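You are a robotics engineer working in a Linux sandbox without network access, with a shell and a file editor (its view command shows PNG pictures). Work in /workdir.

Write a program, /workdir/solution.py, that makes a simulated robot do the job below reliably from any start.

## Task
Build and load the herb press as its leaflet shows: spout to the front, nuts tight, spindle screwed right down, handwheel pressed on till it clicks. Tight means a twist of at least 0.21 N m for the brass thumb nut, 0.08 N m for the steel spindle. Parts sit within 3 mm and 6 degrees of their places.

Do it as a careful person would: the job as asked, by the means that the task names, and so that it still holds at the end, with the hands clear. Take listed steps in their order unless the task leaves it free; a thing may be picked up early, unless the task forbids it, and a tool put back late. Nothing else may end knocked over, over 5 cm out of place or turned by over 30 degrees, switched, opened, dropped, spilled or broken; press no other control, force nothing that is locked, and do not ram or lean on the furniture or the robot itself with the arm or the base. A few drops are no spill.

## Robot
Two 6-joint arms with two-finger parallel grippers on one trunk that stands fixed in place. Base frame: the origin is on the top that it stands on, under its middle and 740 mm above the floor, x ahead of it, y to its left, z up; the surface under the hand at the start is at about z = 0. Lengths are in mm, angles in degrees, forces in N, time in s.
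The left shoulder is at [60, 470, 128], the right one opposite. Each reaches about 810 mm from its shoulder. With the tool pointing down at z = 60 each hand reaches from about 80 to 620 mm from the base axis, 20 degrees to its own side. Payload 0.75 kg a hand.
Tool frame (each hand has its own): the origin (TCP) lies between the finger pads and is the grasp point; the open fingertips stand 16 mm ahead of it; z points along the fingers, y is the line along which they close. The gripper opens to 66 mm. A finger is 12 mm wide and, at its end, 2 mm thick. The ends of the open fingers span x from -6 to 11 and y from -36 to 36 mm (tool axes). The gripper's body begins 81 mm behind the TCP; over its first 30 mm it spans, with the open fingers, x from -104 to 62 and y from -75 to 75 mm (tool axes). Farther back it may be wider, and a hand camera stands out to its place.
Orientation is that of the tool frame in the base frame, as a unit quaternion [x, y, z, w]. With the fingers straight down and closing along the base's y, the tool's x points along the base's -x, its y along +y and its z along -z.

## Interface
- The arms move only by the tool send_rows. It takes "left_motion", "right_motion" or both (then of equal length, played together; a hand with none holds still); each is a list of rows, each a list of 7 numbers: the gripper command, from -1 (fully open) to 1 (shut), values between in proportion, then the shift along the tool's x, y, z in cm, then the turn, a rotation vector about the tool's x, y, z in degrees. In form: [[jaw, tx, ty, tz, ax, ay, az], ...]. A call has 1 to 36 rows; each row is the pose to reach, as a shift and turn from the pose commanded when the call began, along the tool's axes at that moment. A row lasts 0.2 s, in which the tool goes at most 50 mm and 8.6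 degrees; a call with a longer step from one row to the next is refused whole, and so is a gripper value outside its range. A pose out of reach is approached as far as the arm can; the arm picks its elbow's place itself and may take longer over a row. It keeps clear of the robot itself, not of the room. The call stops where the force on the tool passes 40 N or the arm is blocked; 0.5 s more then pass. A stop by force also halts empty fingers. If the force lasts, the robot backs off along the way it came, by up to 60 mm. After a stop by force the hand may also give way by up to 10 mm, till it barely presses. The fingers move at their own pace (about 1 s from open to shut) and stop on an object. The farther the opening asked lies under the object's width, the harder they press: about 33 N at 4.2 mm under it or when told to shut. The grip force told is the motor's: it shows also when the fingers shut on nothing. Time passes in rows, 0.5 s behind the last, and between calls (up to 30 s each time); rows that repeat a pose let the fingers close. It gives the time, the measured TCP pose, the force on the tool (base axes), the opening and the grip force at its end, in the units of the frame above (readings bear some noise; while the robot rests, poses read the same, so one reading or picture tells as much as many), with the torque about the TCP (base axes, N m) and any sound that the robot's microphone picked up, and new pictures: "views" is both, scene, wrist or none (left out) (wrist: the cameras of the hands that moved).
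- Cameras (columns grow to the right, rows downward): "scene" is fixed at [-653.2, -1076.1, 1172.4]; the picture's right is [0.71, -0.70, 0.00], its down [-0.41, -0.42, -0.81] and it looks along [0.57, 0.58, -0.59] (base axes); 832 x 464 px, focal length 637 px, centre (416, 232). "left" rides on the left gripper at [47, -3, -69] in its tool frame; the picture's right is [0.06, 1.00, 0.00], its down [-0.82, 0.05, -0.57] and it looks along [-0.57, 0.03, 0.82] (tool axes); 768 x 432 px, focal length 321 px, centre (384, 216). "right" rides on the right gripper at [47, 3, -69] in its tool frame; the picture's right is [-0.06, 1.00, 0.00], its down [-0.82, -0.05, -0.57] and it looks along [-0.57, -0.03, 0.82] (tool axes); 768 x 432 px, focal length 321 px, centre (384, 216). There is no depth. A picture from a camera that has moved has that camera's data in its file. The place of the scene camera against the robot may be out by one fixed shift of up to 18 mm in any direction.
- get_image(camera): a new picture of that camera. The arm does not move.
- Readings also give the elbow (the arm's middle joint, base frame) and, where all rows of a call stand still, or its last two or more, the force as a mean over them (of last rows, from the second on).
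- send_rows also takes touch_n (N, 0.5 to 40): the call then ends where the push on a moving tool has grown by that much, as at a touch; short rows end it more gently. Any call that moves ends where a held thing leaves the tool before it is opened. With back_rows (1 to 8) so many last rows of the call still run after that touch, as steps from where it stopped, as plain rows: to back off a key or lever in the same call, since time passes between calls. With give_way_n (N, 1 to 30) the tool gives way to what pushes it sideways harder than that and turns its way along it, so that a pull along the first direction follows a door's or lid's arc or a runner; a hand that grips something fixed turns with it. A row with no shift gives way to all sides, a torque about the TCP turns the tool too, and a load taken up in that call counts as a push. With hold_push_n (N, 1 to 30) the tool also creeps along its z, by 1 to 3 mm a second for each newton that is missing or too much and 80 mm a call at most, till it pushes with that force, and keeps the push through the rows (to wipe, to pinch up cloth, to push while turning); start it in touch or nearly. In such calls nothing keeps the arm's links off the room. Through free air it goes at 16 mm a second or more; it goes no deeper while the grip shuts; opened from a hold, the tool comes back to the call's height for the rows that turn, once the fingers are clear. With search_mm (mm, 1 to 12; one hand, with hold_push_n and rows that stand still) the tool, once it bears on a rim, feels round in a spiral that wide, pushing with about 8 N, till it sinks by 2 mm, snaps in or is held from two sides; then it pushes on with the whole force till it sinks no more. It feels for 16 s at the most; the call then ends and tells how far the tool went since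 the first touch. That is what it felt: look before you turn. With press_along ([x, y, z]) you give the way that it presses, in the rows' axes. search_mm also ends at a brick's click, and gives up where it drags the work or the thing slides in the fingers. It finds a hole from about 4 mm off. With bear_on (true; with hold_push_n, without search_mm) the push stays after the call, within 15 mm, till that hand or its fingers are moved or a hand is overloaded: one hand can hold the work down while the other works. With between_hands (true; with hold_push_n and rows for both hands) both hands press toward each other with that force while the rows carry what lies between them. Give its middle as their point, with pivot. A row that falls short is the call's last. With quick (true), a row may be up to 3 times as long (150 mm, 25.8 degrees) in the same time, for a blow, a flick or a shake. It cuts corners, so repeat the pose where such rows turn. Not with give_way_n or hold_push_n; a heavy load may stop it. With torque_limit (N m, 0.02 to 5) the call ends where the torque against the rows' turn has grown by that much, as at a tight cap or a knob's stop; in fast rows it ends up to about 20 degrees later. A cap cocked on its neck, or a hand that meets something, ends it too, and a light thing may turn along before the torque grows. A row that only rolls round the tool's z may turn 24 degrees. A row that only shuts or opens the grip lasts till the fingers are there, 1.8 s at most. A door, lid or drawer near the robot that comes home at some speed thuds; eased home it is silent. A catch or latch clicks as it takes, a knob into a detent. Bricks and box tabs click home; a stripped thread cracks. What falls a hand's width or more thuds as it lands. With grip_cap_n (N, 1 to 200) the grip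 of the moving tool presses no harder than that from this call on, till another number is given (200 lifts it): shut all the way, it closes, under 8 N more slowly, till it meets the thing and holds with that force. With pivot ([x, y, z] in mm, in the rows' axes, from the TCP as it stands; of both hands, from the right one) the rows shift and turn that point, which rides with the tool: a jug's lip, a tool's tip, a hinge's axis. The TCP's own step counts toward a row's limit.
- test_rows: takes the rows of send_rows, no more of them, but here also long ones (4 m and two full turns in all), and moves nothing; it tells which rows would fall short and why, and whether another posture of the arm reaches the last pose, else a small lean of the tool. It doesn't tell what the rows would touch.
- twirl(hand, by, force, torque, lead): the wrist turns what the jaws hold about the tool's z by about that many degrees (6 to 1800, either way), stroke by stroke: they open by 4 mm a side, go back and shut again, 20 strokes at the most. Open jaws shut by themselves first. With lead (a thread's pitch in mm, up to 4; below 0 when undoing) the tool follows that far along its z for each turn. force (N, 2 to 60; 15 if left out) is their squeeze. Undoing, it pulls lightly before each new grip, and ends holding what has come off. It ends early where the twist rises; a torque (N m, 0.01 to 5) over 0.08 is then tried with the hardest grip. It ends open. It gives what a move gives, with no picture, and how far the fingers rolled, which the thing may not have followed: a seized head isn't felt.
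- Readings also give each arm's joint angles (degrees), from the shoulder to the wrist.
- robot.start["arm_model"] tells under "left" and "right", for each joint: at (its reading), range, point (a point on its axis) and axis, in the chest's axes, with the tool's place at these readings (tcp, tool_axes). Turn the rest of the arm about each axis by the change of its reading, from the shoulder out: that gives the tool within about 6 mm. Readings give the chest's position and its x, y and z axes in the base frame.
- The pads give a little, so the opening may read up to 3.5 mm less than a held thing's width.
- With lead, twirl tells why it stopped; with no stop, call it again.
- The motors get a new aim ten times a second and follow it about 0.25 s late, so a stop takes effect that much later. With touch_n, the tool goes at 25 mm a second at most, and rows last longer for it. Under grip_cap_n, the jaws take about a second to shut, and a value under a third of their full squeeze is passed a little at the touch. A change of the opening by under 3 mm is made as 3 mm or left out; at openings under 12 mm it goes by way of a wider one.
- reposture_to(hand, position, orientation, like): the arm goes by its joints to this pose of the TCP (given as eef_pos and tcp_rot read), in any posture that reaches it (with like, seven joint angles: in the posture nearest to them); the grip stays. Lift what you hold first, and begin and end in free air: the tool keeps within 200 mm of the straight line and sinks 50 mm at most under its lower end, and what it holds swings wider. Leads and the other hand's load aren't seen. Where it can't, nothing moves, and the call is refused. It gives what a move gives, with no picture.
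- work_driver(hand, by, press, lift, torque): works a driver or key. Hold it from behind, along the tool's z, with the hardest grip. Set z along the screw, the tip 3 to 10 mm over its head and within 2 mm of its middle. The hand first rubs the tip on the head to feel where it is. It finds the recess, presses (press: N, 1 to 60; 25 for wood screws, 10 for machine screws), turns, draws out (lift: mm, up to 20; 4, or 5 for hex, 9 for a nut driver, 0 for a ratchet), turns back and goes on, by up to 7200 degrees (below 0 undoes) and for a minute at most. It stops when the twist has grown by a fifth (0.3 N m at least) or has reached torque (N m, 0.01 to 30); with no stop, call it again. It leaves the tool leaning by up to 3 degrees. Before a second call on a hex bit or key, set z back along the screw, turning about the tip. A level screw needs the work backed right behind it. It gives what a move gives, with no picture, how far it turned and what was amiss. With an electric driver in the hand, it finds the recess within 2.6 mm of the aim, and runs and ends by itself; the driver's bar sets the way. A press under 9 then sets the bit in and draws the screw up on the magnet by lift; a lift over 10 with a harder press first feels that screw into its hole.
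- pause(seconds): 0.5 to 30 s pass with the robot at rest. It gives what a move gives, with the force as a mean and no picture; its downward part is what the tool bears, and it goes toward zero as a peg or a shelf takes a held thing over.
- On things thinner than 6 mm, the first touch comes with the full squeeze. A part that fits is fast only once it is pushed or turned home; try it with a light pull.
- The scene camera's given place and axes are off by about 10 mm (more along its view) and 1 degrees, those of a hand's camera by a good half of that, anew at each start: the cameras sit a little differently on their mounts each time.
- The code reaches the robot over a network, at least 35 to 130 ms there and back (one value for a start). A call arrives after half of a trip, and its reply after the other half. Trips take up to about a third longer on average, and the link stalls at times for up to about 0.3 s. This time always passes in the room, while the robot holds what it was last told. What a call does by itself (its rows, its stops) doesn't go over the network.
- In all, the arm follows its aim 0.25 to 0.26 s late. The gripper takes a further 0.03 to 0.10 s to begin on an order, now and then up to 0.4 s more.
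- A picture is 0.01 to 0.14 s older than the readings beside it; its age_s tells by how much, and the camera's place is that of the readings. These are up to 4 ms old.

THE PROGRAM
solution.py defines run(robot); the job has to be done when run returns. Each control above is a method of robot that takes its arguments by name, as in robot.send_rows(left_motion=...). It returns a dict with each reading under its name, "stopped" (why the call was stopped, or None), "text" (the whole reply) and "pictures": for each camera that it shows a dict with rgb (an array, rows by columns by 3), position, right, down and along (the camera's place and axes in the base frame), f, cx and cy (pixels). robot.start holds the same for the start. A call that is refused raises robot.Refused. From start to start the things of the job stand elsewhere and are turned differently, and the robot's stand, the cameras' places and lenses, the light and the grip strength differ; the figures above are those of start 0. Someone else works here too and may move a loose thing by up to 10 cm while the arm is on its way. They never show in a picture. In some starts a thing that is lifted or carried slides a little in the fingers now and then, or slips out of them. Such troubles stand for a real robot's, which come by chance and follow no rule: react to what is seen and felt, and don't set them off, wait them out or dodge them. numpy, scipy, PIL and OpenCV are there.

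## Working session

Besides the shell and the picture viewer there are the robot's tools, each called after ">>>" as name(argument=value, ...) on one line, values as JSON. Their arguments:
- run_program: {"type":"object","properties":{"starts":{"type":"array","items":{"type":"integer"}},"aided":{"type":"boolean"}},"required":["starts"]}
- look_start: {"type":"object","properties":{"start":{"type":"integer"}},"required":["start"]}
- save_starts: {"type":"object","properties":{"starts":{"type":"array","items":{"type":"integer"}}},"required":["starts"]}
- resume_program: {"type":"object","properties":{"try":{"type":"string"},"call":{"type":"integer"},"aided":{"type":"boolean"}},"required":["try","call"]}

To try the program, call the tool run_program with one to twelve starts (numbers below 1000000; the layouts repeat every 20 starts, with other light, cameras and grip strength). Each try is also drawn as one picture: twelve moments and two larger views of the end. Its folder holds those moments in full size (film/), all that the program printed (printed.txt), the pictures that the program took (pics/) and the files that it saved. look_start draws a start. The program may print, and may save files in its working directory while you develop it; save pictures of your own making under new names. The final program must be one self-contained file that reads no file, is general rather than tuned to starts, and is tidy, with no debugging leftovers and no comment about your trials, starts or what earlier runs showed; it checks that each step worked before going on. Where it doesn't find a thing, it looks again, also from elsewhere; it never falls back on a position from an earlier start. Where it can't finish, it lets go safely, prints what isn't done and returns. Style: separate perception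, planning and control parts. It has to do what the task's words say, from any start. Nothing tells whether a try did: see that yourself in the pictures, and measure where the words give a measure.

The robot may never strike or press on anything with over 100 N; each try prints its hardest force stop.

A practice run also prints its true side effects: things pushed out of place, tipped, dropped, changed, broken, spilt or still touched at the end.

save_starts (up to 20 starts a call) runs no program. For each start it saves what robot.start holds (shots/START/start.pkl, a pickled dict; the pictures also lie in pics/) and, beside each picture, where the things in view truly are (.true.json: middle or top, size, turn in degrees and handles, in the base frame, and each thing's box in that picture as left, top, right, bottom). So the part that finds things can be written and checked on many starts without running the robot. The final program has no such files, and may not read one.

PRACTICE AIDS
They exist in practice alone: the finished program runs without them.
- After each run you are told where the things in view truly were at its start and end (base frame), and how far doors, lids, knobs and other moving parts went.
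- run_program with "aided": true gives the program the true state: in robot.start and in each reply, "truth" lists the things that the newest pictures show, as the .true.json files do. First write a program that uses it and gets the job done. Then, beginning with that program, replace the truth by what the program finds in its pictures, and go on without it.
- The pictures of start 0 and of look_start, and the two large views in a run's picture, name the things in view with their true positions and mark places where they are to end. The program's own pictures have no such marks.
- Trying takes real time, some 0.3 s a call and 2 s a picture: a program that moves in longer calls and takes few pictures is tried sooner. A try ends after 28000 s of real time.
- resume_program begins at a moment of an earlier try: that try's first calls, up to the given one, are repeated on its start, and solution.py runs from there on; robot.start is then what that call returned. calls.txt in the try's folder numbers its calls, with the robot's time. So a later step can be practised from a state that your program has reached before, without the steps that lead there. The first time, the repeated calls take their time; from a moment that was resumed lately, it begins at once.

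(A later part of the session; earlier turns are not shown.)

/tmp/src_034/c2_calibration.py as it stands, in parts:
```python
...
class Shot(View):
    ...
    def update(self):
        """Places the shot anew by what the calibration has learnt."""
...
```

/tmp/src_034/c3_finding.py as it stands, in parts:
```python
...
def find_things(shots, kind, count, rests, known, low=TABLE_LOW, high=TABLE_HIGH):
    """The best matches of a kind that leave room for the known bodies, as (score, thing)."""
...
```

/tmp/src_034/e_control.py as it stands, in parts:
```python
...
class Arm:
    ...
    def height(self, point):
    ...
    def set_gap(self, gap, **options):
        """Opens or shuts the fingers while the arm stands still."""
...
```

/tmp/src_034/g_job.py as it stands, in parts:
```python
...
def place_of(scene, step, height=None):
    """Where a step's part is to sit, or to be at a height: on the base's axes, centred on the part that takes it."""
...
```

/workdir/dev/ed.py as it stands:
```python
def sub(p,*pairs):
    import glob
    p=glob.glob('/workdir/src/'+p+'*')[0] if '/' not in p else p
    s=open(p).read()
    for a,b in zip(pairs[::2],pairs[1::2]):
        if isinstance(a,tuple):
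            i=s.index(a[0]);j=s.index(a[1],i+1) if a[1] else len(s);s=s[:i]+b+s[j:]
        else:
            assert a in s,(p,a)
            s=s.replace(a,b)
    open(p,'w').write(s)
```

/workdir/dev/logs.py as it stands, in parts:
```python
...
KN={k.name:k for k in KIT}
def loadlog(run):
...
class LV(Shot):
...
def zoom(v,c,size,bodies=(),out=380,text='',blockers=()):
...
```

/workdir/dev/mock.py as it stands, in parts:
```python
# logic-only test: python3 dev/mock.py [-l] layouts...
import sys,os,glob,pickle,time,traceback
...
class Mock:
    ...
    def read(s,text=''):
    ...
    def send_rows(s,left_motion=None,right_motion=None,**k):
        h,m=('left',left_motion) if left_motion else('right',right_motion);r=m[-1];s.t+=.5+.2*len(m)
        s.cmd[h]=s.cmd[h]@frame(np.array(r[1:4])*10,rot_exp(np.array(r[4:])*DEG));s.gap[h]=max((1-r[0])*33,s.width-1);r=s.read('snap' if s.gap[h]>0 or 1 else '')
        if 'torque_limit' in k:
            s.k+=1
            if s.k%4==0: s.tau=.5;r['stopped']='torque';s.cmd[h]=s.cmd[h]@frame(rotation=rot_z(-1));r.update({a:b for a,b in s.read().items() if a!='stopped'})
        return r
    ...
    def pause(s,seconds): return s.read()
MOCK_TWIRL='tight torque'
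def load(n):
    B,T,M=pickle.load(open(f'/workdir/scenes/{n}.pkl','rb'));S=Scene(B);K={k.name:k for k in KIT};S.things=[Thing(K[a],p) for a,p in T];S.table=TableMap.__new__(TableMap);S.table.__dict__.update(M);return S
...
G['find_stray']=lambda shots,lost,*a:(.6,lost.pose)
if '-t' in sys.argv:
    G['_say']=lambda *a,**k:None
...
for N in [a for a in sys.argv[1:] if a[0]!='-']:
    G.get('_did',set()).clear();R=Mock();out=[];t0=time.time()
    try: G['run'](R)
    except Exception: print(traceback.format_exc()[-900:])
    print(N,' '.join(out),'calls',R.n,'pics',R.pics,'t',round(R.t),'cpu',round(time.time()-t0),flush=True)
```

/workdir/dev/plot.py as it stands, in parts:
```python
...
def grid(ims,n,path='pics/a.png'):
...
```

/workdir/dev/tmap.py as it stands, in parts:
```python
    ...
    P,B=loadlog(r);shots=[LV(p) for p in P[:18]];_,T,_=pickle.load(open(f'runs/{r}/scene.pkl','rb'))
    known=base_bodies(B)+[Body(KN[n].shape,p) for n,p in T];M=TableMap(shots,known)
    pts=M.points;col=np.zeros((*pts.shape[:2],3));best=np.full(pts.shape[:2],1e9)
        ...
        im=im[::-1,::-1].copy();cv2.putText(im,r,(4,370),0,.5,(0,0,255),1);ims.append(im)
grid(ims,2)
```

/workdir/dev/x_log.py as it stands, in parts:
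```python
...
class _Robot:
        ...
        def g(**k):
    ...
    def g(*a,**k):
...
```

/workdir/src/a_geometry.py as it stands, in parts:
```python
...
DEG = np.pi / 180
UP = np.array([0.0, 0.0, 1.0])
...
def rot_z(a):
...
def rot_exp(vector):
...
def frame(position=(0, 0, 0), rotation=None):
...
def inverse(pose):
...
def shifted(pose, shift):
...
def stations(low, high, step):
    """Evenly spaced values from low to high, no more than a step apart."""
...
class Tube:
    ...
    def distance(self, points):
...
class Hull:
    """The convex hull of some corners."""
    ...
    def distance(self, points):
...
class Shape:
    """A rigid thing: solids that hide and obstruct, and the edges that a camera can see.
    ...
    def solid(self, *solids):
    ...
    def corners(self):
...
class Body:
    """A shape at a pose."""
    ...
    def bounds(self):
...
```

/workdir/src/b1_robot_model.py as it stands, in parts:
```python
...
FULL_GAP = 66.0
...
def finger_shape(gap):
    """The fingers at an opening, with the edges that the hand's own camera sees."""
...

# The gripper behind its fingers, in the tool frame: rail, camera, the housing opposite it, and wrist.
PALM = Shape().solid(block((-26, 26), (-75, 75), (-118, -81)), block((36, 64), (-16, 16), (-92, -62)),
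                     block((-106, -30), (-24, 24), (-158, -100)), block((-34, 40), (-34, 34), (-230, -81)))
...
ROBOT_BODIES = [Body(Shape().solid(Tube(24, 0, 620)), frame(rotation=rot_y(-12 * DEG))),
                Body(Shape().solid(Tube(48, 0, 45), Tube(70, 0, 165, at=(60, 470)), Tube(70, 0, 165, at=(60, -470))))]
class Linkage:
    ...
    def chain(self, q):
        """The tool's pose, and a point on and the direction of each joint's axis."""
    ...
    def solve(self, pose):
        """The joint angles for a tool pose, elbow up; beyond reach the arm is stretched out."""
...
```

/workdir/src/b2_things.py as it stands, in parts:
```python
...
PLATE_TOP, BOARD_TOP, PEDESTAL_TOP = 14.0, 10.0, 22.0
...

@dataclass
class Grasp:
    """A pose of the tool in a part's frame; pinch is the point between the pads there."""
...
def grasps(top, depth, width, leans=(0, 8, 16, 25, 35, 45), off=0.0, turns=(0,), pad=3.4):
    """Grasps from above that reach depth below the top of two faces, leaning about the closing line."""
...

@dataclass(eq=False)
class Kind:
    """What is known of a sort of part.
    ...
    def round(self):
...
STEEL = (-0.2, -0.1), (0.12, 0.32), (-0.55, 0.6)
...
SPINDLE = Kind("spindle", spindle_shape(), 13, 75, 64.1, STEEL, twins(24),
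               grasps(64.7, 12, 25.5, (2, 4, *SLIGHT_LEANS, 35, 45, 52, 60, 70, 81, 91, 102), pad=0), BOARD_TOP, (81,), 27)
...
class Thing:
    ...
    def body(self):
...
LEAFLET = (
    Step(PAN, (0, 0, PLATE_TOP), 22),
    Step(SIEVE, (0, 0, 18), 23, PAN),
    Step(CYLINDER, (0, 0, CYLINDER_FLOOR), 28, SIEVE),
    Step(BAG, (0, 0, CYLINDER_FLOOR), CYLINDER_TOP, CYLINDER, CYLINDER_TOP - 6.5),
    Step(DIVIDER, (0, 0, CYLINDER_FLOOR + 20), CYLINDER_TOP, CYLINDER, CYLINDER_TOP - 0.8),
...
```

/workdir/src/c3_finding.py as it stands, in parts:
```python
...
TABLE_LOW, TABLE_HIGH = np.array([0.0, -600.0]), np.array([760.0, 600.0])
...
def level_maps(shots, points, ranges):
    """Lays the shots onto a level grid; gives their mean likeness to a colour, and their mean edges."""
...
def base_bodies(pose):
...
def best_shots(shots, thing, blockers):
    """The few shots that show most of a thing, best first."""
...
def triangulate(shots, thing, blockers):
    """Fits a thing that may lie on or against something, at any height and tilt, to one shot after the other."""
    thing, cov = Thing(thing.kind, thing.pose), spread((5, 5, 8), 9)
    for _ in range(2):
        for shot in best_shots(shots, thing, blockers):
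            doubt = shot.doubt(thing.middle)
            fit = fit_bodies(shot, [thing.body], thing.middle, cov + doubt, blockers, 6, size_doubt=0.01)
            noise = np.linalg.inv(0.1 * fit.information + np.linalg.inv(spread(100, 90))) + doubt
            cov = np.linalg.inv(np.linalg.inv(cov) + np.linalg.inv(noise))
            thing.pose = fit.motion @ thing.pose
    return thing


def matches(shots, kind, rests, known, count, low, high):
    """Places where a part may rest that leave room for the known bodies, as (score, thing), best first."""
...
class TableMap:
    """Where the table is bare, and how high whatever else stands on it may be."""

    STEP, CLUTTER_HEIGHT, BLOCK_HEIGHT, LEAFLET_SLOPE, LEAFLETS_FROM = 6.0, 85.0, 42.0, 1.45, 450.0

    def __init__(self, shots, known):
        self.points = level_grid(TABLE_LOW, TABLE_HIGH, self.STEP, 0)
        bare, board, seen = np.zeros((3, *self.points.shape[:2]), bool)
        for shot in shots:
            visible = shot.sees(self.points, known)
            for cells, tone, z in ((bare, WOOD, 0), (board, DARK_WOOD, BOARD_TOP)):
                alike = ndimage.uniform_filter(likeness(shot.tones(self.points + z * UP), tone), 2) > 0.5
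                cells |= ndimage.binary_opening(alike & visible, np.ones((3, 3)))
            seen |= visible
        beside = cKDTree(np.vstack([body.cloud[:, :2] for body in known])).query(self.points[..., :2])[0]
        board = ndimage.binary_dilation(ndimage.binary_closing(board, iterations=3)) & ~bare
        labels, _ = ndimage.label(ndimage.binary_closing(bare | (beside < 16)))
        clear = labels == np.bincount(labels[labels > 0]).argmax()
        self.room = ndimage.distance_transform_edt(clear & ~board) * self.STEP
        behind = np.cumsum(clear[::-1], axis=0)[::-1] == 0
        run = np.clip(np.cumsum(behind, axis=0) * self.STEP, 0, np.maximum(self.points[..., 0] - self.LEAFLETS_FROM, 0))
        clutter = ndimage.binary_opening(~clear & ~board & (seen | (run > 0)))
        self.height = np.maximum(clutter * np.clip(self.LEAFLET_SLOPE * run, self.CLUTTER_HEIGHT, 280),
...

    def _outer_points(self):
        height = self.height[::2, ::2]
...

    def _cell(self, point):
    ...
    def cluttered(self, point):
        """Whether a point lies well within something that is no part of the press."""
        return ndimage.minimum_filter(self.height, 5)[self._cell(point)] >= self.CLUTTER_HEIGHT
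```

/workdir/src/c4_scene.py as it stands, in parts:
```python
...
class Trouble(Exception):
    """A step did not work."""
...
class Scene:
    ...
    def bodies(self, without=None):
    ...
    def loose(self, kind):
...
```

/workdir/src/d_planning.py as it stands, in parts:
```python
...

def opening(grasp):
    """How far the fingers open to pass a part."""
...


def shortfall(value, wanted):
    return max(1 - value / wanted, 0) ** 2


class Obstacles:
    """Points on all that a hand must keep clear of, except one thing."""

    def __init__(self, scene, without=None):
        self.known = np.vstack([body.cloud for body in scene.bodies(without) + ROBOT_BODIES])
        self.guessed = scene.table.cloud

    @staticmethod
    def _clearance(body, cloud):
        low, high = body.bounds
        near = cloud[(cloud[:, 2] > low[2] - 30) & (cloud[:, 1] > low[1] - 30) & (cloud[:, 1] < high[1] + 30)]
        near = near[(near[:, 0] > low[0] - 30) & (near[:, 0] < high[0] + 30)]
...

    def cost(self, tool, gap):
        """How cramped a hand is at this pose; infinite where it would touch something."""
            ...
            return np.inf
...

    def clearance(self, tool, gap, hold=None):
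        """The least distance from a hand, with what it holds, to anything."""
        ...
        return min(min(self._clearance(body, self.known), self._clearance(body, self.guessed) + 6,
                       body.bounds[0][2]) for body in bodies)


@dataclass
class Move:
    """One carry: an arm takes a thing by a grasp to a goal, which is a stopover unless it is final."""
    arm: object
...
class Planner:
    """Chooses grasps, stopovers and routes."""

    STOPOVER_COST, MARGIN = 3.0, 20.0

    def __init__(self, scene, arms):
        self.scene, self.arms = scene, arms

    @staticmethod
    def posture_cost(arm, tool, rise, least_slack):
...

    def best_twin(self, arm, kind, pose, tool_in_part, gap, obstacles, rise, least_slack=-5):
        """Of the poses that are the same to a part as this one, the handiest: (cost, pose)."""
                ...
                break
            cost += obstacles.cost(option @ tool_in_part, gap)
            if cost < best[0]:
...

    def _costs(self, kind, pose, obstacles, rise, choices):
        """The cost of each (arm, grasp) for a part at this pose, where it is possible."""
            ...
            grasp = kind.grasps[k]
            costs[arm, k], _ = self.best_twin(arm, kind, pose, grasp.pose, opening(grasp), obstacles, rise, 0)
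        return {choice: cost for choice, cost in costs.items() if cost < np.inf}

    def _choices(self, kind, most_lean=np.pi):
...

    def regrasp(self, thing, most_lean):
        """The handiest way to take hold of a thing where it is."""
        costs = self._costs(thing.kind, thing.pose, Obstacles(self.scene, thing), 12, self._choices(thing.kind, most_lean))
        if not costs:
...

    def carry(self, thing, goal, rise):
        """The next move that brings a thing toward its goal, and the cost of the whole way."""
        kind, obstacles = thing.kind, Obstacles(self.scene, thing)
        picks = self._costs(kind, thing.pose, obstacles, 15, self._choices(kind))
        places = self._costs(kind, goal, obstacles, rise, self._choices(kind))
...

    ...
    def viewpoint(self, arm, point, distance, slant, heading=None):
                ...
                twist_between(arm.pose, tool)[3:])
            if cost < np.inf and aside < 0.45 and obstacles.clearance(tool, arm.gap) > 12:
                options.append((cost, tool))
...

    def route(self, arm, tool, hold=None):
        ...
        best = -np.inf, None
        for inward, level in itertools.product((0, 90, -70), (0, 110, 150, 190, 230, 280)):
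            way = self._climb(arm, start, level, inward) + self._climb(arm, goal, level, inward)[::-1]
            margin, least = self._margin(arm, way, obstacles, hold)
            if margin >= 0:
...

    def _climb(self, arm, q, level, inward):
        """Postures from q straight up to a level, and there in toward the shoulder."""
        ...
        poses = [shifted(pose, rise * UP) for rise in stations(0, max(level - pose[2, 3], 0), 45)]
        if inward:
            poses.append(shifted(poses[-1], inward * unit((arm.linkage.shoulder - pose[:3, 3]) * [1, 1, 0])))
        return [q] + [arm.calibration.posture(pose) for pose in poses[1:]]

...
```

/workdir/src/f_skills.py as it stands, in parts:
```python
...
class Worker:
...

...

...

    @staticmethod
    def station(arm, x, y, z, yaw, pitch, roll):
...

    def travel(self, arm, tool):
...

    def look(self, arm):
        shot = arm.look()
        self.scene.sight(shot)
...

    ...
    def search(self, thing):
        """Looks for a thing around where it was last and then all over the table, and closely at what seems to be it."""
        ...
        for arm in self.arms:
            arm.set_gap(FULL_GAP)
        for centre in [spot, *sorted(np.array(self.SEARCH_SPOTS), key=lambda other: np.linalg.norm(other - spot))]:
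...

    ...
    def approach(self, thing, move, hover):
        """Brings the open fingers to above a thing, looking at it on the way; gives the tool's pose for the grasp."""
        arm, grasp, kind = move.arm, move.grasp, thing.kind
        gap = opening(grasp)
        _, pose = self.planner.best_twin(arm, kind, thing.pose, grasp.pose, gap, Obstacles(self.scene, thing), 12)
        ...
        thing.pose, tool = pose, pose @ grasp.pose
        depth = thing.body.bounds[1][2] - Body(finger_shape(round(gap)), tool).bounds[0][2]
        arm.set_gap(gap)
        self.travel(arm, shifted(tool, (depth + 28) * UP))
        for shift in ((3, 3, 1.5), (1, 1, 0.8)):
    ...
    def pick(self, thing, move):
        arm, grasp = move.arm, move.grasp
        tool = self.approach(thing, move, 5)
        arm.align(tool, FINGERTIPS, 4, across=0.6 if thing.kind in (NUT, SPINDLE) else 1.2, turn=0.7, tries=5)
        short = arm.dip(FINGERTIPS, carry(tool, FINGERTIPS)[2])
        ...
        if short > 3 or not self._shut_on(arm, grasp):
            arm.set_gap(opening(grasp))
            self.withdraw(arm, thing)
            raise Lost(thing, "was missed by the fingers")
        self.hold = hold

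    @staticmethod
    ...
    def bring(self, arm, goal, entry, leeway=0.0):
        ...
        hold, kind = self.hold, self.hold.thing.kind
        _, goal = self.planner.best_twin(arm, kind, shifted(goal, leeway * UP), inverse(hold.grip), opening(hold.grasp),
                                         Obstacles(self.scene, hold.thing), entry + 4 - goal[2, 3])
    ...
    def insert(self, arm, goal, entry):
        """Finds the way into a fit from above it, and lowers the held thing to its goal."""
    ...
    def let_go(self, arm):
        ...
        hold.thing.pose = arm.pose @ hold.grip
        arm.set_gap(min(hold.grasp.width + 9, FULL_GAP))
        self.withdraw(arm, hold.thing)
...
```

View /workdir/pics/a.png

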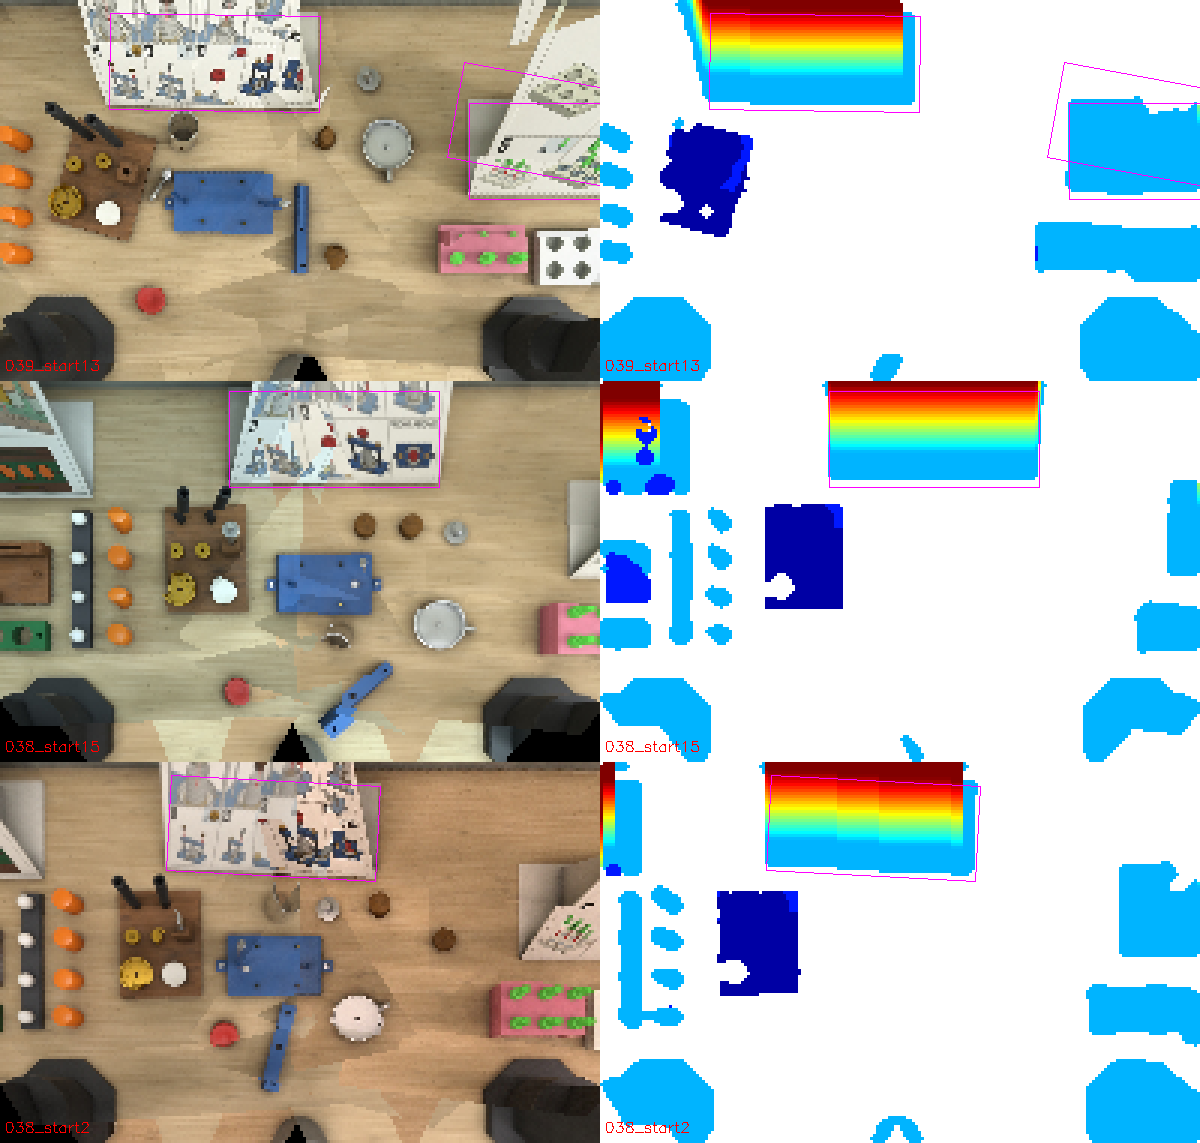

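```bash
cd /workdir && cat > dev/st.py <<'EOF'
import sys,os,glob,pickle
sys.path.insert(0,'/workdir/dev');os.chdir('/tmp')
import __main__ as _M
G=_M.__dict__
for f in sorted(glob.glob('/workdir/src/*.py'))+['/workdir/dev/x_log.py','/workdir/dev/x_state.py']: exec(compile(open(f).read(),f,'exec'),G)
os.chdir('/workdir');G['np'].set_printoptions(precision=1,suppress=True,linewidth=200)
class _U(pickle.Unpickler):
    def persistent_load(s,k): return {**G['_named'](),'robot':None,'none':None}[k]
    def find_class(s,m,n): return G[n] if n in G and isinstance(G[n],type) and not m.startswith(('numpy','scipy')) else super().find_class(m,n)
def state(run,n): return _U(open(f'/workdir/runs/{run}/state{n}.pkl','rb')).load()[0]
EOF
ls runs/039_start13 | grep state | tr '\n' ' '
cat > /tmp/t.py <<'EOF'
import sys;sys.path.insert(0,'dev')
from st import state
w=state('039_start13',627);A=pickle.load(open('runs/039_start13/aims.pkl','rb'))
leaf=Body(Shape().solid(Hull([(362,-760,0),(362,-340,0),(555,-760,0),(555,-340,0),(555,-760,265),(555,-340,265)])))
arm=w.arms[1]
for n,side,pre,aims,q,r in A:
    if side=='right' and 194<n<363:
        best=(1e9,)
        for a,b in zip([pre[0],*aims],aims):
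            for qq in np.linspace(a,b,4):
                T=arm.calibration.pose(qq);_,pts,_=arm.linkage.chain(qq)
                for nm,c in (('fing',Body(finger_shape(66),T).cloud),('palm',Body(PALM,T).cloud),('fore',np.linspace(pts[2],pts[3],20))):
                    best=min(best,(leaf.distance(c).min(),nm,tuple(T[:3,3].round())))
        if best[0]<25: print(n,best)
for st in (627,658):
    w=state('039_start13',st);th=w.scene.loose(SPINDLE)[0];step=LEAFLET[12];goal=place_of(w.scene,step,step.release)
    c,m=w.planner.carry(th,goal,step.entry+6-goal[2,3]);ob=Obstacles(w.scene,th);g=m.grasp
    cc,pose=w.planner.best_twin(m.arm,SPINDLE,th.pose,g.pose,opening(g),ob,12);tool=pose@g.pose
    print(st,c,cc,g.lean/DEG,tool[:3,2],'arm now',m.arm.pose[:3,3],ob.clearance(m.arm.pose,m.arm.gap))
    for z in range(0,150,15):
        T=shifted(tool,z*UP);print(z,[round(ob._clearance(b,cl),1) for b in (Body(finger_shape(round(opening(g))),T),Body(PALM,T)) for cl in (ob.known,ob.guessed)],end='; ')
    print()
    picks=w.planner._costs(SPINDLE,th.pose,ob,15,w.planner._choices(SPINDLE));print([(a.side[0],round(SPINDLE.grasps[k].lean/DEG),round(v,1)) for (a,k),v in picks.items()])
EOF
OMP_NUM_THREADS=1 python3 /tmp/t.py
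```

```text
state124.pkl state152.pkl state178.pkl state206.pkl state219.pkl state284.pkl state329.pkl state363.pkl state41.pkl state423.pkl state527.pkl state627.pkl state642.pkl state658.pkl state659.pkl state660.pkl state661.pkl state662.pkl state663.pkl state664.pkl state665.pkl state666.pkl state667.pkl state70.pkl state96.pkl 210 (np.float64(-10.260347202349124), 'fing', (np.float64(499.0), np.float64(-337.0), np.float64(219.0)))
627 7.18127132954808 4.170527322693118 59.99999999999999 [-0.3  0.2 -0.9] arm now [353.3  78.3 181.1] 20.400564421389134
0 [np.float64(-0.1), np.float64(13.6), np.float64(6.6), np.float64(13.1)]; 15 [np.float64(9.1), np.float64(19.3), np.float64(5.3), np.float64(15.6)]; 30 [np.float64(8.3), np.float64(24.9), np.float64(9.0), np.float64(18.3)]; 45 [np.float64(8.3), 30, np.float64(14.4), 30]; 60 [np.float64(7.3), 30, np.float64(27.0), 30]; 75 [np.float64(10.9), 30, 30, 30]; 90 [np.float64(12.8), 30, 30, 30]; 105 [np.float64(16.1), 30, 30, 30]; 120 [np.float64(21.8), 30, 30, 30]; 135 [np.float64(27.5), 30, 30, 30]; 
[('l', -70, np.float64(11.4)), ('l', 45, np.float64(10.8)), ('l', 52, np.float64(10.0)), ('l', 60, np.float64(4.2)), ('l', 70, np.float64(9.5))]
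658 11.347844044906592 9.684175717270378 45.0 [-0.6  0.2 -0.8] arm now [359.  232.9 102.4] 1.6817350465460414
0 [np.float64(2.3), np.float64(5.5), 30, np.float64(-9.2)]; 15 [np.float64(13.2), np.float64(13.8), 30, np.float64(-6.4)]; 30 [np.float64(23.1), np.float64(22.0), 30, np.float64(0.8)]; 45 [np.float64(20.7), 30, 30, np.float64(4.6)]; 60 [np.float64(18.3), 30, 30, np.float64(11.6)]; 75 [np.float64(18.7), 30, 30, np.float64(20.1)]; 90 [np.float64(19.9), 30, 30, 30]; 105 [np.float64(21.2), 30, 30, 30]; 120 [np.float64(22.4), 30, 30, 30]; 135 [np.float64(26.5), 30, 30, 30]; 
[('l', 45, np.float64(9.7)), ('l', 52, np.float64(9.1)), ('l', 60, np.float64(8.7))]
```

```bash
cd /workdir && cp -r src /tmp/src_039 && python3 - <<'EOF'
import sys;sys.path.insert(0,'dev')
from ed import sub
sub('c3','''    STEP, CLUTTER_HEIGHT, BLOCK_HEIGHT, LEAFLET_SLOPE, LEAFLETS_FROM = 6.0, 85.0, 42.0, 1.45, 450.0
''','''    STEP, CLUTTER_HEIGHT, BLOCK_HEIGHT, LEAFLET_HEIGHT, LEAFLET_SLOPE = 6.0, 85.0, 42.0, 280.0, 1.45
''',('        behind = np.cumsum','    def _outer_points'),'''        clutter = ndimage.binary_opening(~clear & seen)
        self.height = np.maximum.reduce([self.CLUTTER_HEIGHT * ndimage.binary_opening(clutter & ~board),
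                                         board * np.where(beside < 36, BOARD_TOP, self.BLOCK_HEIGHT),
                                         *self._leaflets(clutter, level_maps(shots, self.points, STEEL)[0])])
        self.cloud = self._outer_points()

    def _leaflets(self, clutter, pale):
        """The heights of each large, pale patch of clutter, taken for a leaflet that leans away from the robot."""
        labels, count = ndimage.label(clutter)
        for patch in (labels == label for label in range(1, count + 1)):
            if patch.any(axis=1).sum() * self.STEP > 130 and pale[patch].mean() > 0.3:
                run = np.cumsum(ndimage.binary_dilation(patch), axis=0) * self.STEP
                yield ndimage.binary_dilation(patch) * np.minimum(self.LEAFLET_SLOPE * run, self.LEAFLET_HEIGHT)

''','''            thing.pose = fit.motion @ thing.pose
    return thing''','''            thing.pose = fit.motion @ thing.pose
    if thing.kind.round:
        thing.pose = thing.pose @ frame(rotation=rot_z(np.arctan2(thing.pose[2, 1], thing.pose[2, 0])))
    return thing''')
sub('b1','''# The gripper behind''','''def finger_ends(gap):
    """Points along the edges of the fingers' last stretch."""
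    return np.vstack([edge for end in finger_shape(gap).solids[::2]
                      for edge in np.linspace(end.corners[:4], end.corners[4:], 14)[:8]])


# The gripper behind''')
sub('d_',('def opening(grasp):','def shortfall'),'',
('class Obstacles:','    @staticmethod'),'''class Obstacles:
    """Points on all that a hand must keep clear of, except one thing."""

    WIDE, NARROW = 13.0, 7.0

    def __init__(self, scene, without=None):
        self.bodies = scene.bodies(without)
        self.known = np.vstack([body.cloud for body in self.bodies + ROBOT_BODIES])
        self.guessed = scene.table.cloud

''',('    def cost(self, tool, gap):','    def clearance('),'''    def _finger_cost(self, tool, gap):
        fingers = Body(finger_shape(round(gap)), tool)
        clear = self._clearance(fingers, self.known)
        if -0.3 < clear < 7:
            ends = carry(tool, finger_ends(round(gap)))
            clear = min(clear, *(body.distance(ends).min() for body in self.bodies))
        if clear < -0.3 or fingers.bounds[0][2] < 0.5:
            return np.inf
        return 2 * shortfall(clear, 7) + shortfall(self._clearance(fingers, self.guessed), 9)

    def cost(self, tool, width):
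        """How cramped a hand is that opens around something this wide, and how far it had best open.

        The cost is infinite where the hand would touch something.
        """
        palm, wide = Body(PALM, tool), min(width + self.WIDE, FULL_GAP)
        clear = min(self._clearance(palm, self.known), palm.bounds[0][2])
        if clear < 4:
            return np.inf, wide
        cost, gap = self._finger_cost(tool, wide), wide
        if cost > 0.6 and width + self.NARROW < wide:
            cost, gap = min((cost, gap), (self._finger_cost(tool, width + self.NARROW) + 0.6, width + self.NARROW))
        return cost + 3 * shortfall(clear, 25) + shortfall(self._clearance(palm, self.guessed), 20), gap

''','''                       body.bounds[0][2]) for body in bodies)
''','''                       body.bounds[0][2]) for body in bodies)

    def room(self, tool):
        """The least distance from an empty hand to anything, however far it opens."""
        return min(self.clearance(tool, gap) for gap in (0, FULL_GAP / 2, FULL_GAP))
''',
'''        self.scene, self.arms = scene, arms
''','''        self.scene, self.arms = scene, arms
        self.failures = Counter()
''','''    """Chooses grasps, stopovers and routes."""''','''    """Chooses grasps, stopovers and routes; it counts how often an arm has failed to get hold of a thing by a grasp."""''',
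'STOPOVER_COST, MARGIN = 3.0, 20.0','STOPOVER_COST, FAILURE_COST, MARGIN = 3.0, 1.5, 20.0',
'tool_in_part, gap, obstacles, rise','tool_in_part, width, obstacles, rise',
'obstacles.cost(option @ tool_in_part, gap)','obstacles.cost(option @ tool_in_part, width)[0]',
'grasp.pose, opening(grasp), obstacles','grasp.pose, grasp.width, obstacles',
'''    def regrasp(self''','''    def _picks(self, thing, obstacles, most_lean=np.pi):
        """The cost of each (arm, grasp) by which a thing can be taken where it is."""
        costs = self._costs(thing.kind, thing.pose, obstacles, 15, self._choices(thing.kind, most_lean))
        return {(arm, k): cost + self.FAILURE_COST * self.failures[thing, arm, thing.kind.grasps[k]]
                for (arm, k), cost in costs.items()}

    def regrasp(self''',
'costs = self._costs(thing.kind, thing.pose, Obstacles(self.scene, thing), 12, self._choices(thing.kind, most_lean))','costs = self._picks(thing, Obstacles(self.scene, thing), most_lean)',
'picks = self._costs(kind, thing.pose, obstacles, 15, self._choices(kind))','picks = self._picks(thing, obstacles)',
'obstacles.clearance(tool, arm.gap) > 12','obstacles.room(tool) > 12',
('        for inward, level in itertools.product((0, 90, -70)','            margin, least'),'''        for back, inward, level in itertools.product((0, 45), (0, 90, -70), (0, 110, 150, 190, 230, 280)):
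            way = self._climb(arm, start, back, level, inward) + self._climb(arm, goal, back, level, inward)[::-1]
''',('    def _climb(','        if inward:'),'''    def _climb(self, arm, q, back, level, inward):
        """Postures from q so far back along the fingers, straight up to a level, and there in toward the shoulder."""
        poses = [arm.calibration.pose(q) @ frame(-distance * UP) for distance in stations(0, back, 45)]
        poses += [shifted(poses[-1], rise * UP) for rise in stations(0, max(level - poses[-1][2, 3], 0), 45)[1:]]
''','(arm.linkage.shoulder - pose[:3, 3]) * [1, 1, 0]','(arm.linkage.shoulder - poses[-1][:3, 3]) * [1, 1, 0]')
sub('b2','''@dataclass
class Grasp''','''@dataclass(eq=False)
class Grasp''')
sub('f_','''    def look(self, arm):
''','''    def set_gap(self, arm, gap):
        """Opens or shuts empty fingers, after rising to where they have room for it."""
        if abs(gap - arm.gap) > 1:
            obstacles = Obstacles(self.scene)
            rise = next(rise for rise in itertools.count(0, 20) if obstacles.room(shifted(arm.pose, rise * UP)) > 6)
            if rise:
                self.travel(arm, shifted(arm.pose, rise * UP))
            arm.set_gap(gap)

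    def look(self, arm):
''','''            arm.set_gap(FULL_GAP)''','''            self.set_gap(arm, FULL_GAP)''',
('        gap = opening(grasp)','        depth = thing.body'),'''        obstacles = Obstacles(self.scene, thing)
        _, pose = self.planner.best_twin(arm, kind, thing.pose, grasp.pose, grasp.width, obstacles, 12)
        if pose is None:
            raise Trouble(f"the {kind.name} can't be reached")
        thing.pose, tool = pose, pose @ grasp.pose
        _, gap = obstacles.cost(tool, grasp.width)
''','''        arm.set_gap(gap)
        self.travel(arm, shifted(tool, (depth + 28) * UP))''','''        self.set_gap(arm, gap)
        self.travel(arm, shifted(tool, (depth + 28) * UP))''',
'''        tool = self.approach(thing, move, 5)
''','''        self.planner.failures[thing, arm, grasp] += 1
        tool, gap = self.approach(thing, move, 5), arm.gap
''','''            arm.set_gap(opening(grasp))
''','''            arm.set_gap(gap)
''','''        self.hold = hold
''','''        self.planner.failures[thing, arm, grasp] = 0
        self.hold = hold
''','inverse(hold.grip), opening(hold.grasp),','inverse(hold.grip), hold.grasp.width,',
'''        arm.set_gap(min(hold.grasp.width + 9, FULL_GAP))''','''        arm.set_gap(min(hold.grasp.width + 9, Obstacles(self.scene, hold.thing).cost(arm.pose, hold.grasp.width)[1]))''')
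EOF
grep -n "opening" src/*; sed -i 's/^    known=base_bodies(B)+\[Body(KN\[n\].shape,p) for n,p in T\];M=TableMap(shots,known)/&;os.path.exists("scenes") and pickle.dump((B,T,M.__dict__),open(f"scenes\/r{r}.pkl","wb"))/; s/^import sys;/import sys,os;/' dev/tmap.py; cat dev/mkscenes.py | head -20; OMP_NUM_THREADS=1 python3 dev/tmap.py 039_start13 038_start15 038_start2 034_start28
```

```text
src/b1_robot_model.py:33:    """The fingers at an opening, with the edges that the hand's own camera sees."""
src/c3_finding.py:254:                cells |= ndimage.binary_opening(alike & visible, np.ones((3, 3)))
src/c3_finding.py:261:        clutter = ndimage.binary_opening(~clear & seen)
src/c3_finding.py:262:        self.height = np.maximum.reduce([self.CLUTTER_HEIGHT * ndimage.binary_opening(clutter & ~board),
from surv import *
for s in STARTS:
    shots,T,B=loadsurvey(s);S=Scene(B)
    for t in T:
        k=KN.get(t['name'].split()[-1])
        if k is None: continue
        P=truthpose(t)
        if P is None: P=find_things(shots,k,1,k.tipped,base_bodies(B),np.array(t['centre'][:2])-60,np.array(t['centre'][:2])+60)[0][1].pose
        S.things.append(Thing(k,P))
    pickle.dump((B,[(t.kind.name,t.pose) for t in S.things],TableMap(shots,S.bodies()).__dict__),open(f'scenes/{s}.pkl','wb'))
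```

View /workdir/pics/a.png

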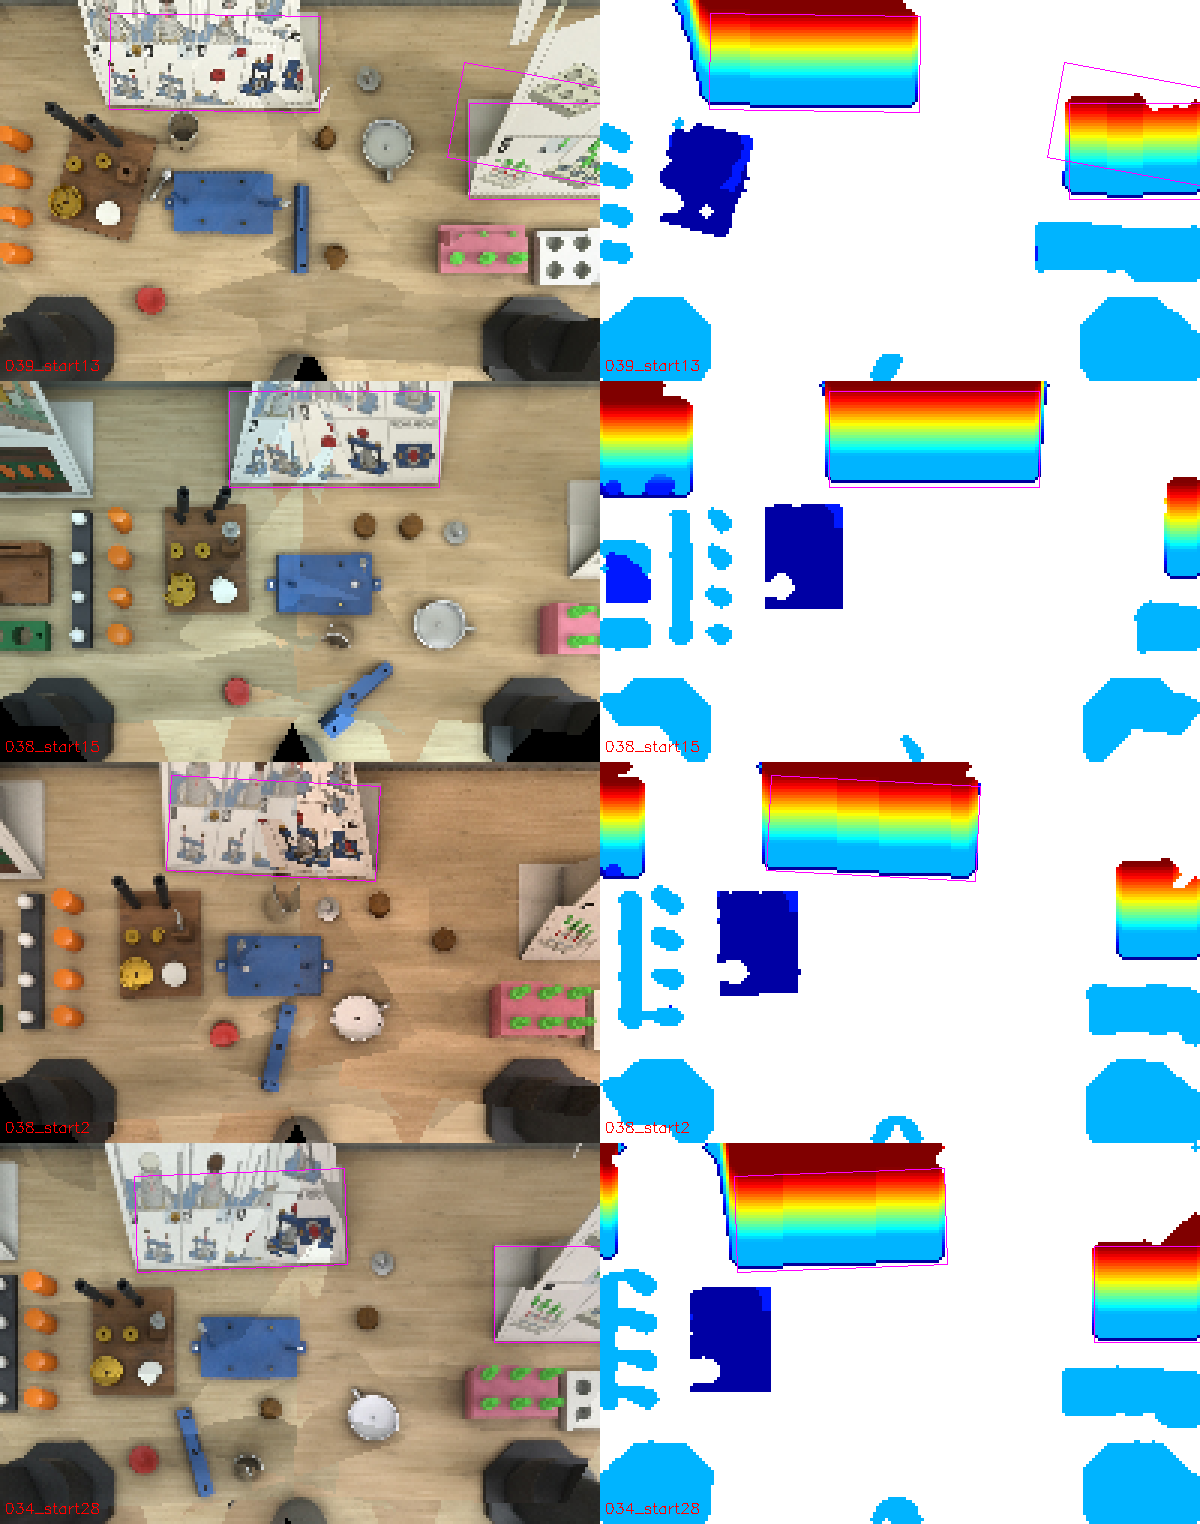

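```bash
cd /workdir && python3 - <<'EOF'
import sys;sys.path.insert(0,'dev')
from ed import sub
sub('c3',('        clutter = ndimage.binary_opening(~clear & seen)','    def _outer_points'),'''        clutter = ndimage.binary_opening(~clear & seen)
        self.height = np.maximum(self.CLUTTER_HEIGHT * ndimage.binary_opening(clutter & ~board),
                                 board * np.where(beside < 36, BOARD_TOP, self.BLOCK_HEIGHT))
        self._raise_leaflets(clutter, level_maps(shots, self.points, STEEL)[0])
        self.clutter = ndimage.binary_erosion(clutter & ~board, iterations=2)
        self.cloud = self._outer_points()

    def _raise_leaflets(self, clutter, pale):
        """Takes each large, pale patch of clutter for a leaflet that leans away from the robot."""
        labels, count = ndimage.label(clutter)
        for patch in (labels == label for label in range(1, count + 1)):
            if patch.any(axis=1).sum() * self.STEP > 130 and pale[patch].mean() > 0.3:
                patch = ndimage.binary_dilation(patch)
                run = (np.cumsum(patch, axis=0) + 1) * self.STEP
                self.height[patch] = np.minimum(self.LEAFLET_SLOPE * run[patch], self.LEAFLET_HEIGHT)

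''','return ndimage.minimum_filter(self.height, 5)[self._cell(point)] >= self.CLUTTER_HEIGHT','return self.clutter[self._cell(point)]')
sub('dev/mkscenes.py','find_things(shots,k,1,k.tipped,base_bodies(B),','matches(shots,k,k.tipped,base_bodies(B),4,')
sub('dev/tmap.py','grid(ims,2)','len(ims)<9 and grid(ims,2)')
EOF
cat dev/surv.py | head -30; export OMP_NUM_THREADS=1; rm scenes/r*; (timeout 500 python3 dev/mkscenes.py 2>&1 | tail -3) & timeout 500 python3 dev/tmap.py 039_start13 039_start6 038_start15 038_start2 034_start28 034_start21 033_start20 033_start23 032_start7 037_start4 037_start5; wait; ls -la scenes | tail -25 | awk '{print $8,$9}' | tr '\n' ' '
```

```text
from core import *
import time
KN={k.name.split()[-1]:k for k in KIT}
def truthpose(t):
    n=t['name'].split()[-1];c=np.array(t['centre'],float);y=t['yaw']*DEG
    if t['tilt']>20: return None
    c[2]=t['foot_top_z'][0];R=rot_z(y+(np.pi/2 if n in('pan','crossbeam') else 0))
    if n=='pan': c+=R[:,0]*10.5
    return frame(c,R)
def loadsurvey(s,run='009',verbose=False):
    L,T,S=pickle.load(open(f'runs/{run}_start{s}/log.pkl','rb'))[:3]
    cams={h:Camera(h,Linkage((60,470*sg,128))) for h,sg in(('left',1),('right',-1))}
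    shots={h:[Shot(l['pic'],cams[h],l['q'],l['gap']) for l in L if l['h']==h] for h in cams};rough={}
    for h,c in cams.items():
        c.learn_mount(shots[h][:5]);[x.update() for x in shots[h]];learn_wood(c,shots[h]);rough[h]=blue_plate(shots[h])
    m=(rough['left']+rough['right'])/2;B=frame((350,round(m[1,3]/50)*50,0))
    for h,c in cams.items():
        ok=calibrate(c,shots[h],rough[h],B);[x.update() for x in shots[h]]
        if verbose:print(s,h,ok,rough[h][:2,3],round(yaw_of(rough[h])/DEG),B[1,3],len(c.calibration.sightings),c.wood,c.calibration.values[:6]/DEG,c.calibration.values[10:13])
    return shots['left']+shots['right'],T,B
STARTS=(1,2,3,6,10,13,14,15,16,17)
if __name__=='__main__':
  st={};E=[]
  for s in STARTS:
    shots,T,B=loadsurvey(s,verbose=True)
    for t in T:
        n=t['name'].split()[-1];P=truthpose(t)
        if n not in KN or P is None: continue
        k=KN[n]
        for v in shots:
  03:52 . 20:49 .. 03:52 1.pkl 03:52 10.pkl 03:52 13.pkl 03:52 14.pkl 03:52 15.pkl 03:52 16.pkl 03:52 17.pkl 03:52 2.pkl 03:52 3.pkl 03:52 6.pkl 03:52 r032_start7.pkl 03:52 r033_start20.pkl 03:52 r033_start23.pkl 03:52 r034_start21.pkl 03:52 r034_start28.pkl 03:52 r037_start4.pkl 03:52 r037_start5.pkl 03:52 r038_start15.pkl 03:52 r038_start2.pkl 03:52 r039_start13.pkl 03:52 r039_start6.pkl 
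```

```bash
cd /workdir && python3 - <<'EOF'
import sys;sys.path.insert(0,'dev')
from ed import sub
sub('dev/mock.py','''        s.cmd[h]=s.cmd[h]@frame(np.array(r[1:4])*10''','''        for x in m[::2] if 'S' in ST else []:
            T=s.cmd[h]@frame(np.array(x[1:4])*10,rot_exp(np.array(x[4:])*DEG));p=s.L[h].chain(s.L[h].solve(T))[1]
            c=np.vstack([ST['S'].table.cloud]+[b.cloud for b in ST['S'].bodies(ST['W'].hold and ST['W'].hold.thing)]);d=cKDTree(np.linspace(p[2],p[3],30)).query(c[c[:,2]>70])[0].min()
            ST['fore']=min(ST.get('fore',(999,)),(round(d),out[-1] if out else ''))
        s.cmd[h]=s.cmd[h]@frame(np.array(r[1:4])*10''','''MOCK_TWIRL='tight torque'
''','''MOCK_TWIRL='tight torque';ST={}
''','''if '-t' in sys.argv:''','''_fit=G['fit_part']
def fit(w,st):
    ST.update(S=w.scene,W=w)
    if '-s' in sys.argv: w.search(w.scene.loose(st.kind)[0])
    return _fit(w,st)
G['fit_part']=fit
if '-t' in sys.argv:''',"R=Mock();out=[]","ST.clear();R=Mock();out=[]","'calls',R.n,'pics',R.pics,'t',round(R.t),","ST.get('fore'),'calls',R.n,")
EOF
export OMP_NUM_THREADS=1; (timeout 550 python3 dev/mock.py 1 10 14 16 17 r032_start7 r033_start20 r033_start23 | grep -v "is built" | cut -c1-330) & timeout 550 python3 dev/mock.py r039_start13 r039_start6 r038_start15 r038_start2 r034_start28 r037_start4 r037_start5 | grep -v "is built" | cut -c1-330; wait
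```

```text
r039_start13 pan:r30 siev:l0 cyli:l0 bag:l8 divi:l0 bag:l25 ram:r-35 pill:l0 pill:l0 cros:l8 nut:l-3 nut:l0 nut:l-3 nut:l0 spin:l60 spin:l0 hand:l0 (77, 'bag:l25') calls 524 cpu 10
r039_start6 pan:r10 siev:l0 cyli:r-16 bag:r16 divi:l0 bag:r16 ram:l8 pill:l0 pill:l25 cros:l-25 nut:l0 nut:l0 nut:l16 nut:r0 spin:l0 spin:l0 hand:l0 (120, 'siev:l0') calls 527 cpu 11
r038_start15 pan:r0 siev:l8 cyli:r0 bag:r0 divi:l16 bag:r0 ram:r0 pill:l16 pill:l45 cros:r-16 nut:l3 nut:l0 nut:l8@215,-5 nut:r3 nut:r0 spin:l25 spin:r0 hand:l25 (109, 'siev:l8') calls 546 cpu 11
r038_start2 pan:l-10 siev:l0 cyli:l8 bag:r16 divi:l0 bag:r16 ram:r16 pill:l0 pill:l25 cros:l8 nut:l-3 nut:l0 nut:l16 nut:r0 spin:l0 spin:l0 hand:l0 (110, 'pan:l-10') calls 522 cpu 10
r034_start28 pan:r30 siev:l0 cyli:l-25 bag:l0 divi:l0 bag:r25 ram:r25 pill:l0 pill:l-8 cros:l-8 nut:l0 nut:l0 nut:l0 nut:l0 spin:l0 spin:l0 hand:l-8 (119, 'siev:l0') calls 523 cpu 11
r037_start4 pan:r0 siev:l8 cyli:r0 bag:r0 divi:l16 bag:r16 ram:r0 pill:l16 pill:l45 cros:r-16 nut:l0 nut:l0 nut:l3@215,-5 nut:r3 nut:r0 spin:r0 hand:l25 (102, 'bag:r16') calls 523 cpu 10
r037_start5 pan:r10 siev:l0 cyli:r-16 bag:r16 divi:l0 bag:r16 ram:r16 pill:l0 pill:l25 cros:l-8 nut:l-3 nut:l0 nut:l8 nut:r0 spin:l0 spin:l0 hand:l0 (120, 'siev:l0') calls 522 cpu 11
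1 pan:r0 siev:l0 cyli:l-25 bag:r0 divi:l0 bag:r0 ram:r16 pill:l0 pill:l35 cros:r8 nut:l0 nut:l0 nut:l25 nut:r0 spin:l8 spin:l4 hand:l16 (102, 'ram:r16') calls 529 cpu 10
10 pan:r20 siev:l0 cyli:r-16 bag:r16 divi:l0 bag:r16 ram:r16 pill:l0 pill:l25 cros:l8 nut:l0 nut:l0 nut:l-16 nut:r0 spin:l-91@174,119 spin:l45 spin:l0 hand:l0 (120, 'siev:l0') calls 548 cpu 13
14 pan:r-10 siev:l0 cyli:r-16 bag:r16 divi:l0 bag:l16 ram:r16 pill:l0 pill:l25 cros:l-8 nut:l-3 nut:l0 nut:l16 nut:r0 spin:l0 spin:l0 hand:l0 (101, 'pan:r-10') calls 525 cpu 11
16 pan:r10 siev:l0 cyli:l8 bag:l0 divi:l0 bag:r35 ram:r16 pill:l0 pill:l25 cros:l16 nut:l-3 nut:l0 nut:l16 nut:r0 spin:l0 spin:l0 hand:l0 (120, 'siev:l0') calls 518 cpu 10
17 pan:l-10 siev:l0 cyli:l0 bag:l8 divi:l0 bag:r8@275,-5 bag:l0 ram:l-8 pill:l0 pill:l0 cros:l-8 nut:l-3 nut:l0 nut:l0 nut:l0 spin:l0 spin:l0 hand:l0 (104, 'bag:l8') calls 537 cpu 11
r032_start7 pan:r0 siev:l8 cyli:r0 bag:r0 divi:l16 bag:l16 ram:r0 pill:l16 pill:l45 cros:r8 nut:l0 nut:l0 nut:l3@215,-5 nut:r3 nut:r0 spin:l25 spin:r0 hand:l25 (109, 'siev:l8') calls 550 cpu 11
r033_start20 pan:r-10 siev:l0 cyli:l0 bag:l8 divi:l0 bag:r-16 ram:r16 pill:l0 pill:l25 cros:r-16 nut:l-3 nut:l0 nut:l16 nut:r0 spin:l0 spin:l0 hand:l0 (101, 'pan:r-10') calls 531 cpu 10
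r033_start23 pan:l20 siev:l0 cyli:r-16 bag:r16 divi:l0 bag:r16 ram:r16 pill:l0 pill:l25 cros:r25 nut:l0 nut:l0 nut:l-16 nut:r0 spin:l-91@163,325 spin:l45 spin:l0 hand:l8 (120, 'siev:l0') calls 550 cpu 12
```

```bash
cd /workdir && export OMP_NUM_THREADS=1; grep -m1 "spindle" runs/037_start4/trace.txt; (timeout 550 python3 dev/mock.py -s r039_start13 r038_start15 r034_start28 17 | grep -v "is built" | sed -E 's/ pan.* hand:[lr0-9-]+//' | cut -c1-330) & cat > /tmp/t.py <<'EOF'
import sys;sys.path.insert(0,'dev')
from logs import *
P,B=loadlog('037_start4');shots=[LV(p) for p in P[:18]];_,T,_=pickle.load(open('runs/037_start4/scene.pkl','rb'))
known=base_bodies(B)+[Body(KN[n].shape,p) for n,p in T[:-1]]
c=np.array([425,103,11.])+B[:3,3]-[350,-50,0]
M=matches(shots,SPINDLE,SPINDLE.tipped,known,5,TABLE_LOW,TABLE_HIGH)
print([(round(s,2),(t.middle-c).round()) for s,t in M])
M=matches(shots,SPINDLE,SPINDLE.tipped,known,5,c[:2]-80,c[:2]+80)
print([(round(s,2),(t.middle-c).round()) for s,t in M]);t=M[0][1]
bs=best_shots(shots,t,known)
grid([zoom(v,c,130,[t.body],out=300,blockers=known) for v in bs]+[zoom(v,c,130,out=300) for v in bs],3)
EOF
python3 /tmp/t.py; wait
```

```text
   spindle [0.0 0.0 0.0][0.0 0.0 0.0]
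[(np.float64(0.22), array([100., 397.,  -1.])), (np.float64(0.22), array([100., 438.,  -1.])), (np.float64(0.21), array([104., 458.,  -1.])), (np.float64(0.2), array([102., 452.,  -1.])), (np.float64(0.16), array([101., 350.,  -1.]))]
[(np.float64(0.31), array([-1.,  0., -1.])), (np.float64(0.14), array([-1., -1., -1.])), (np.float64(0.12), array([15.,  2., -1.]))]
r039_start13 (77, 'bag:l25') calls 649 cpu 11
r038_start15 (109, 'siev:l8') calls 670 cpu 12
r034_start28 (119, 'siev:l0') calls 646 cpu 11
17 (96, 'divi:l0') calls 661 cpu 12
```

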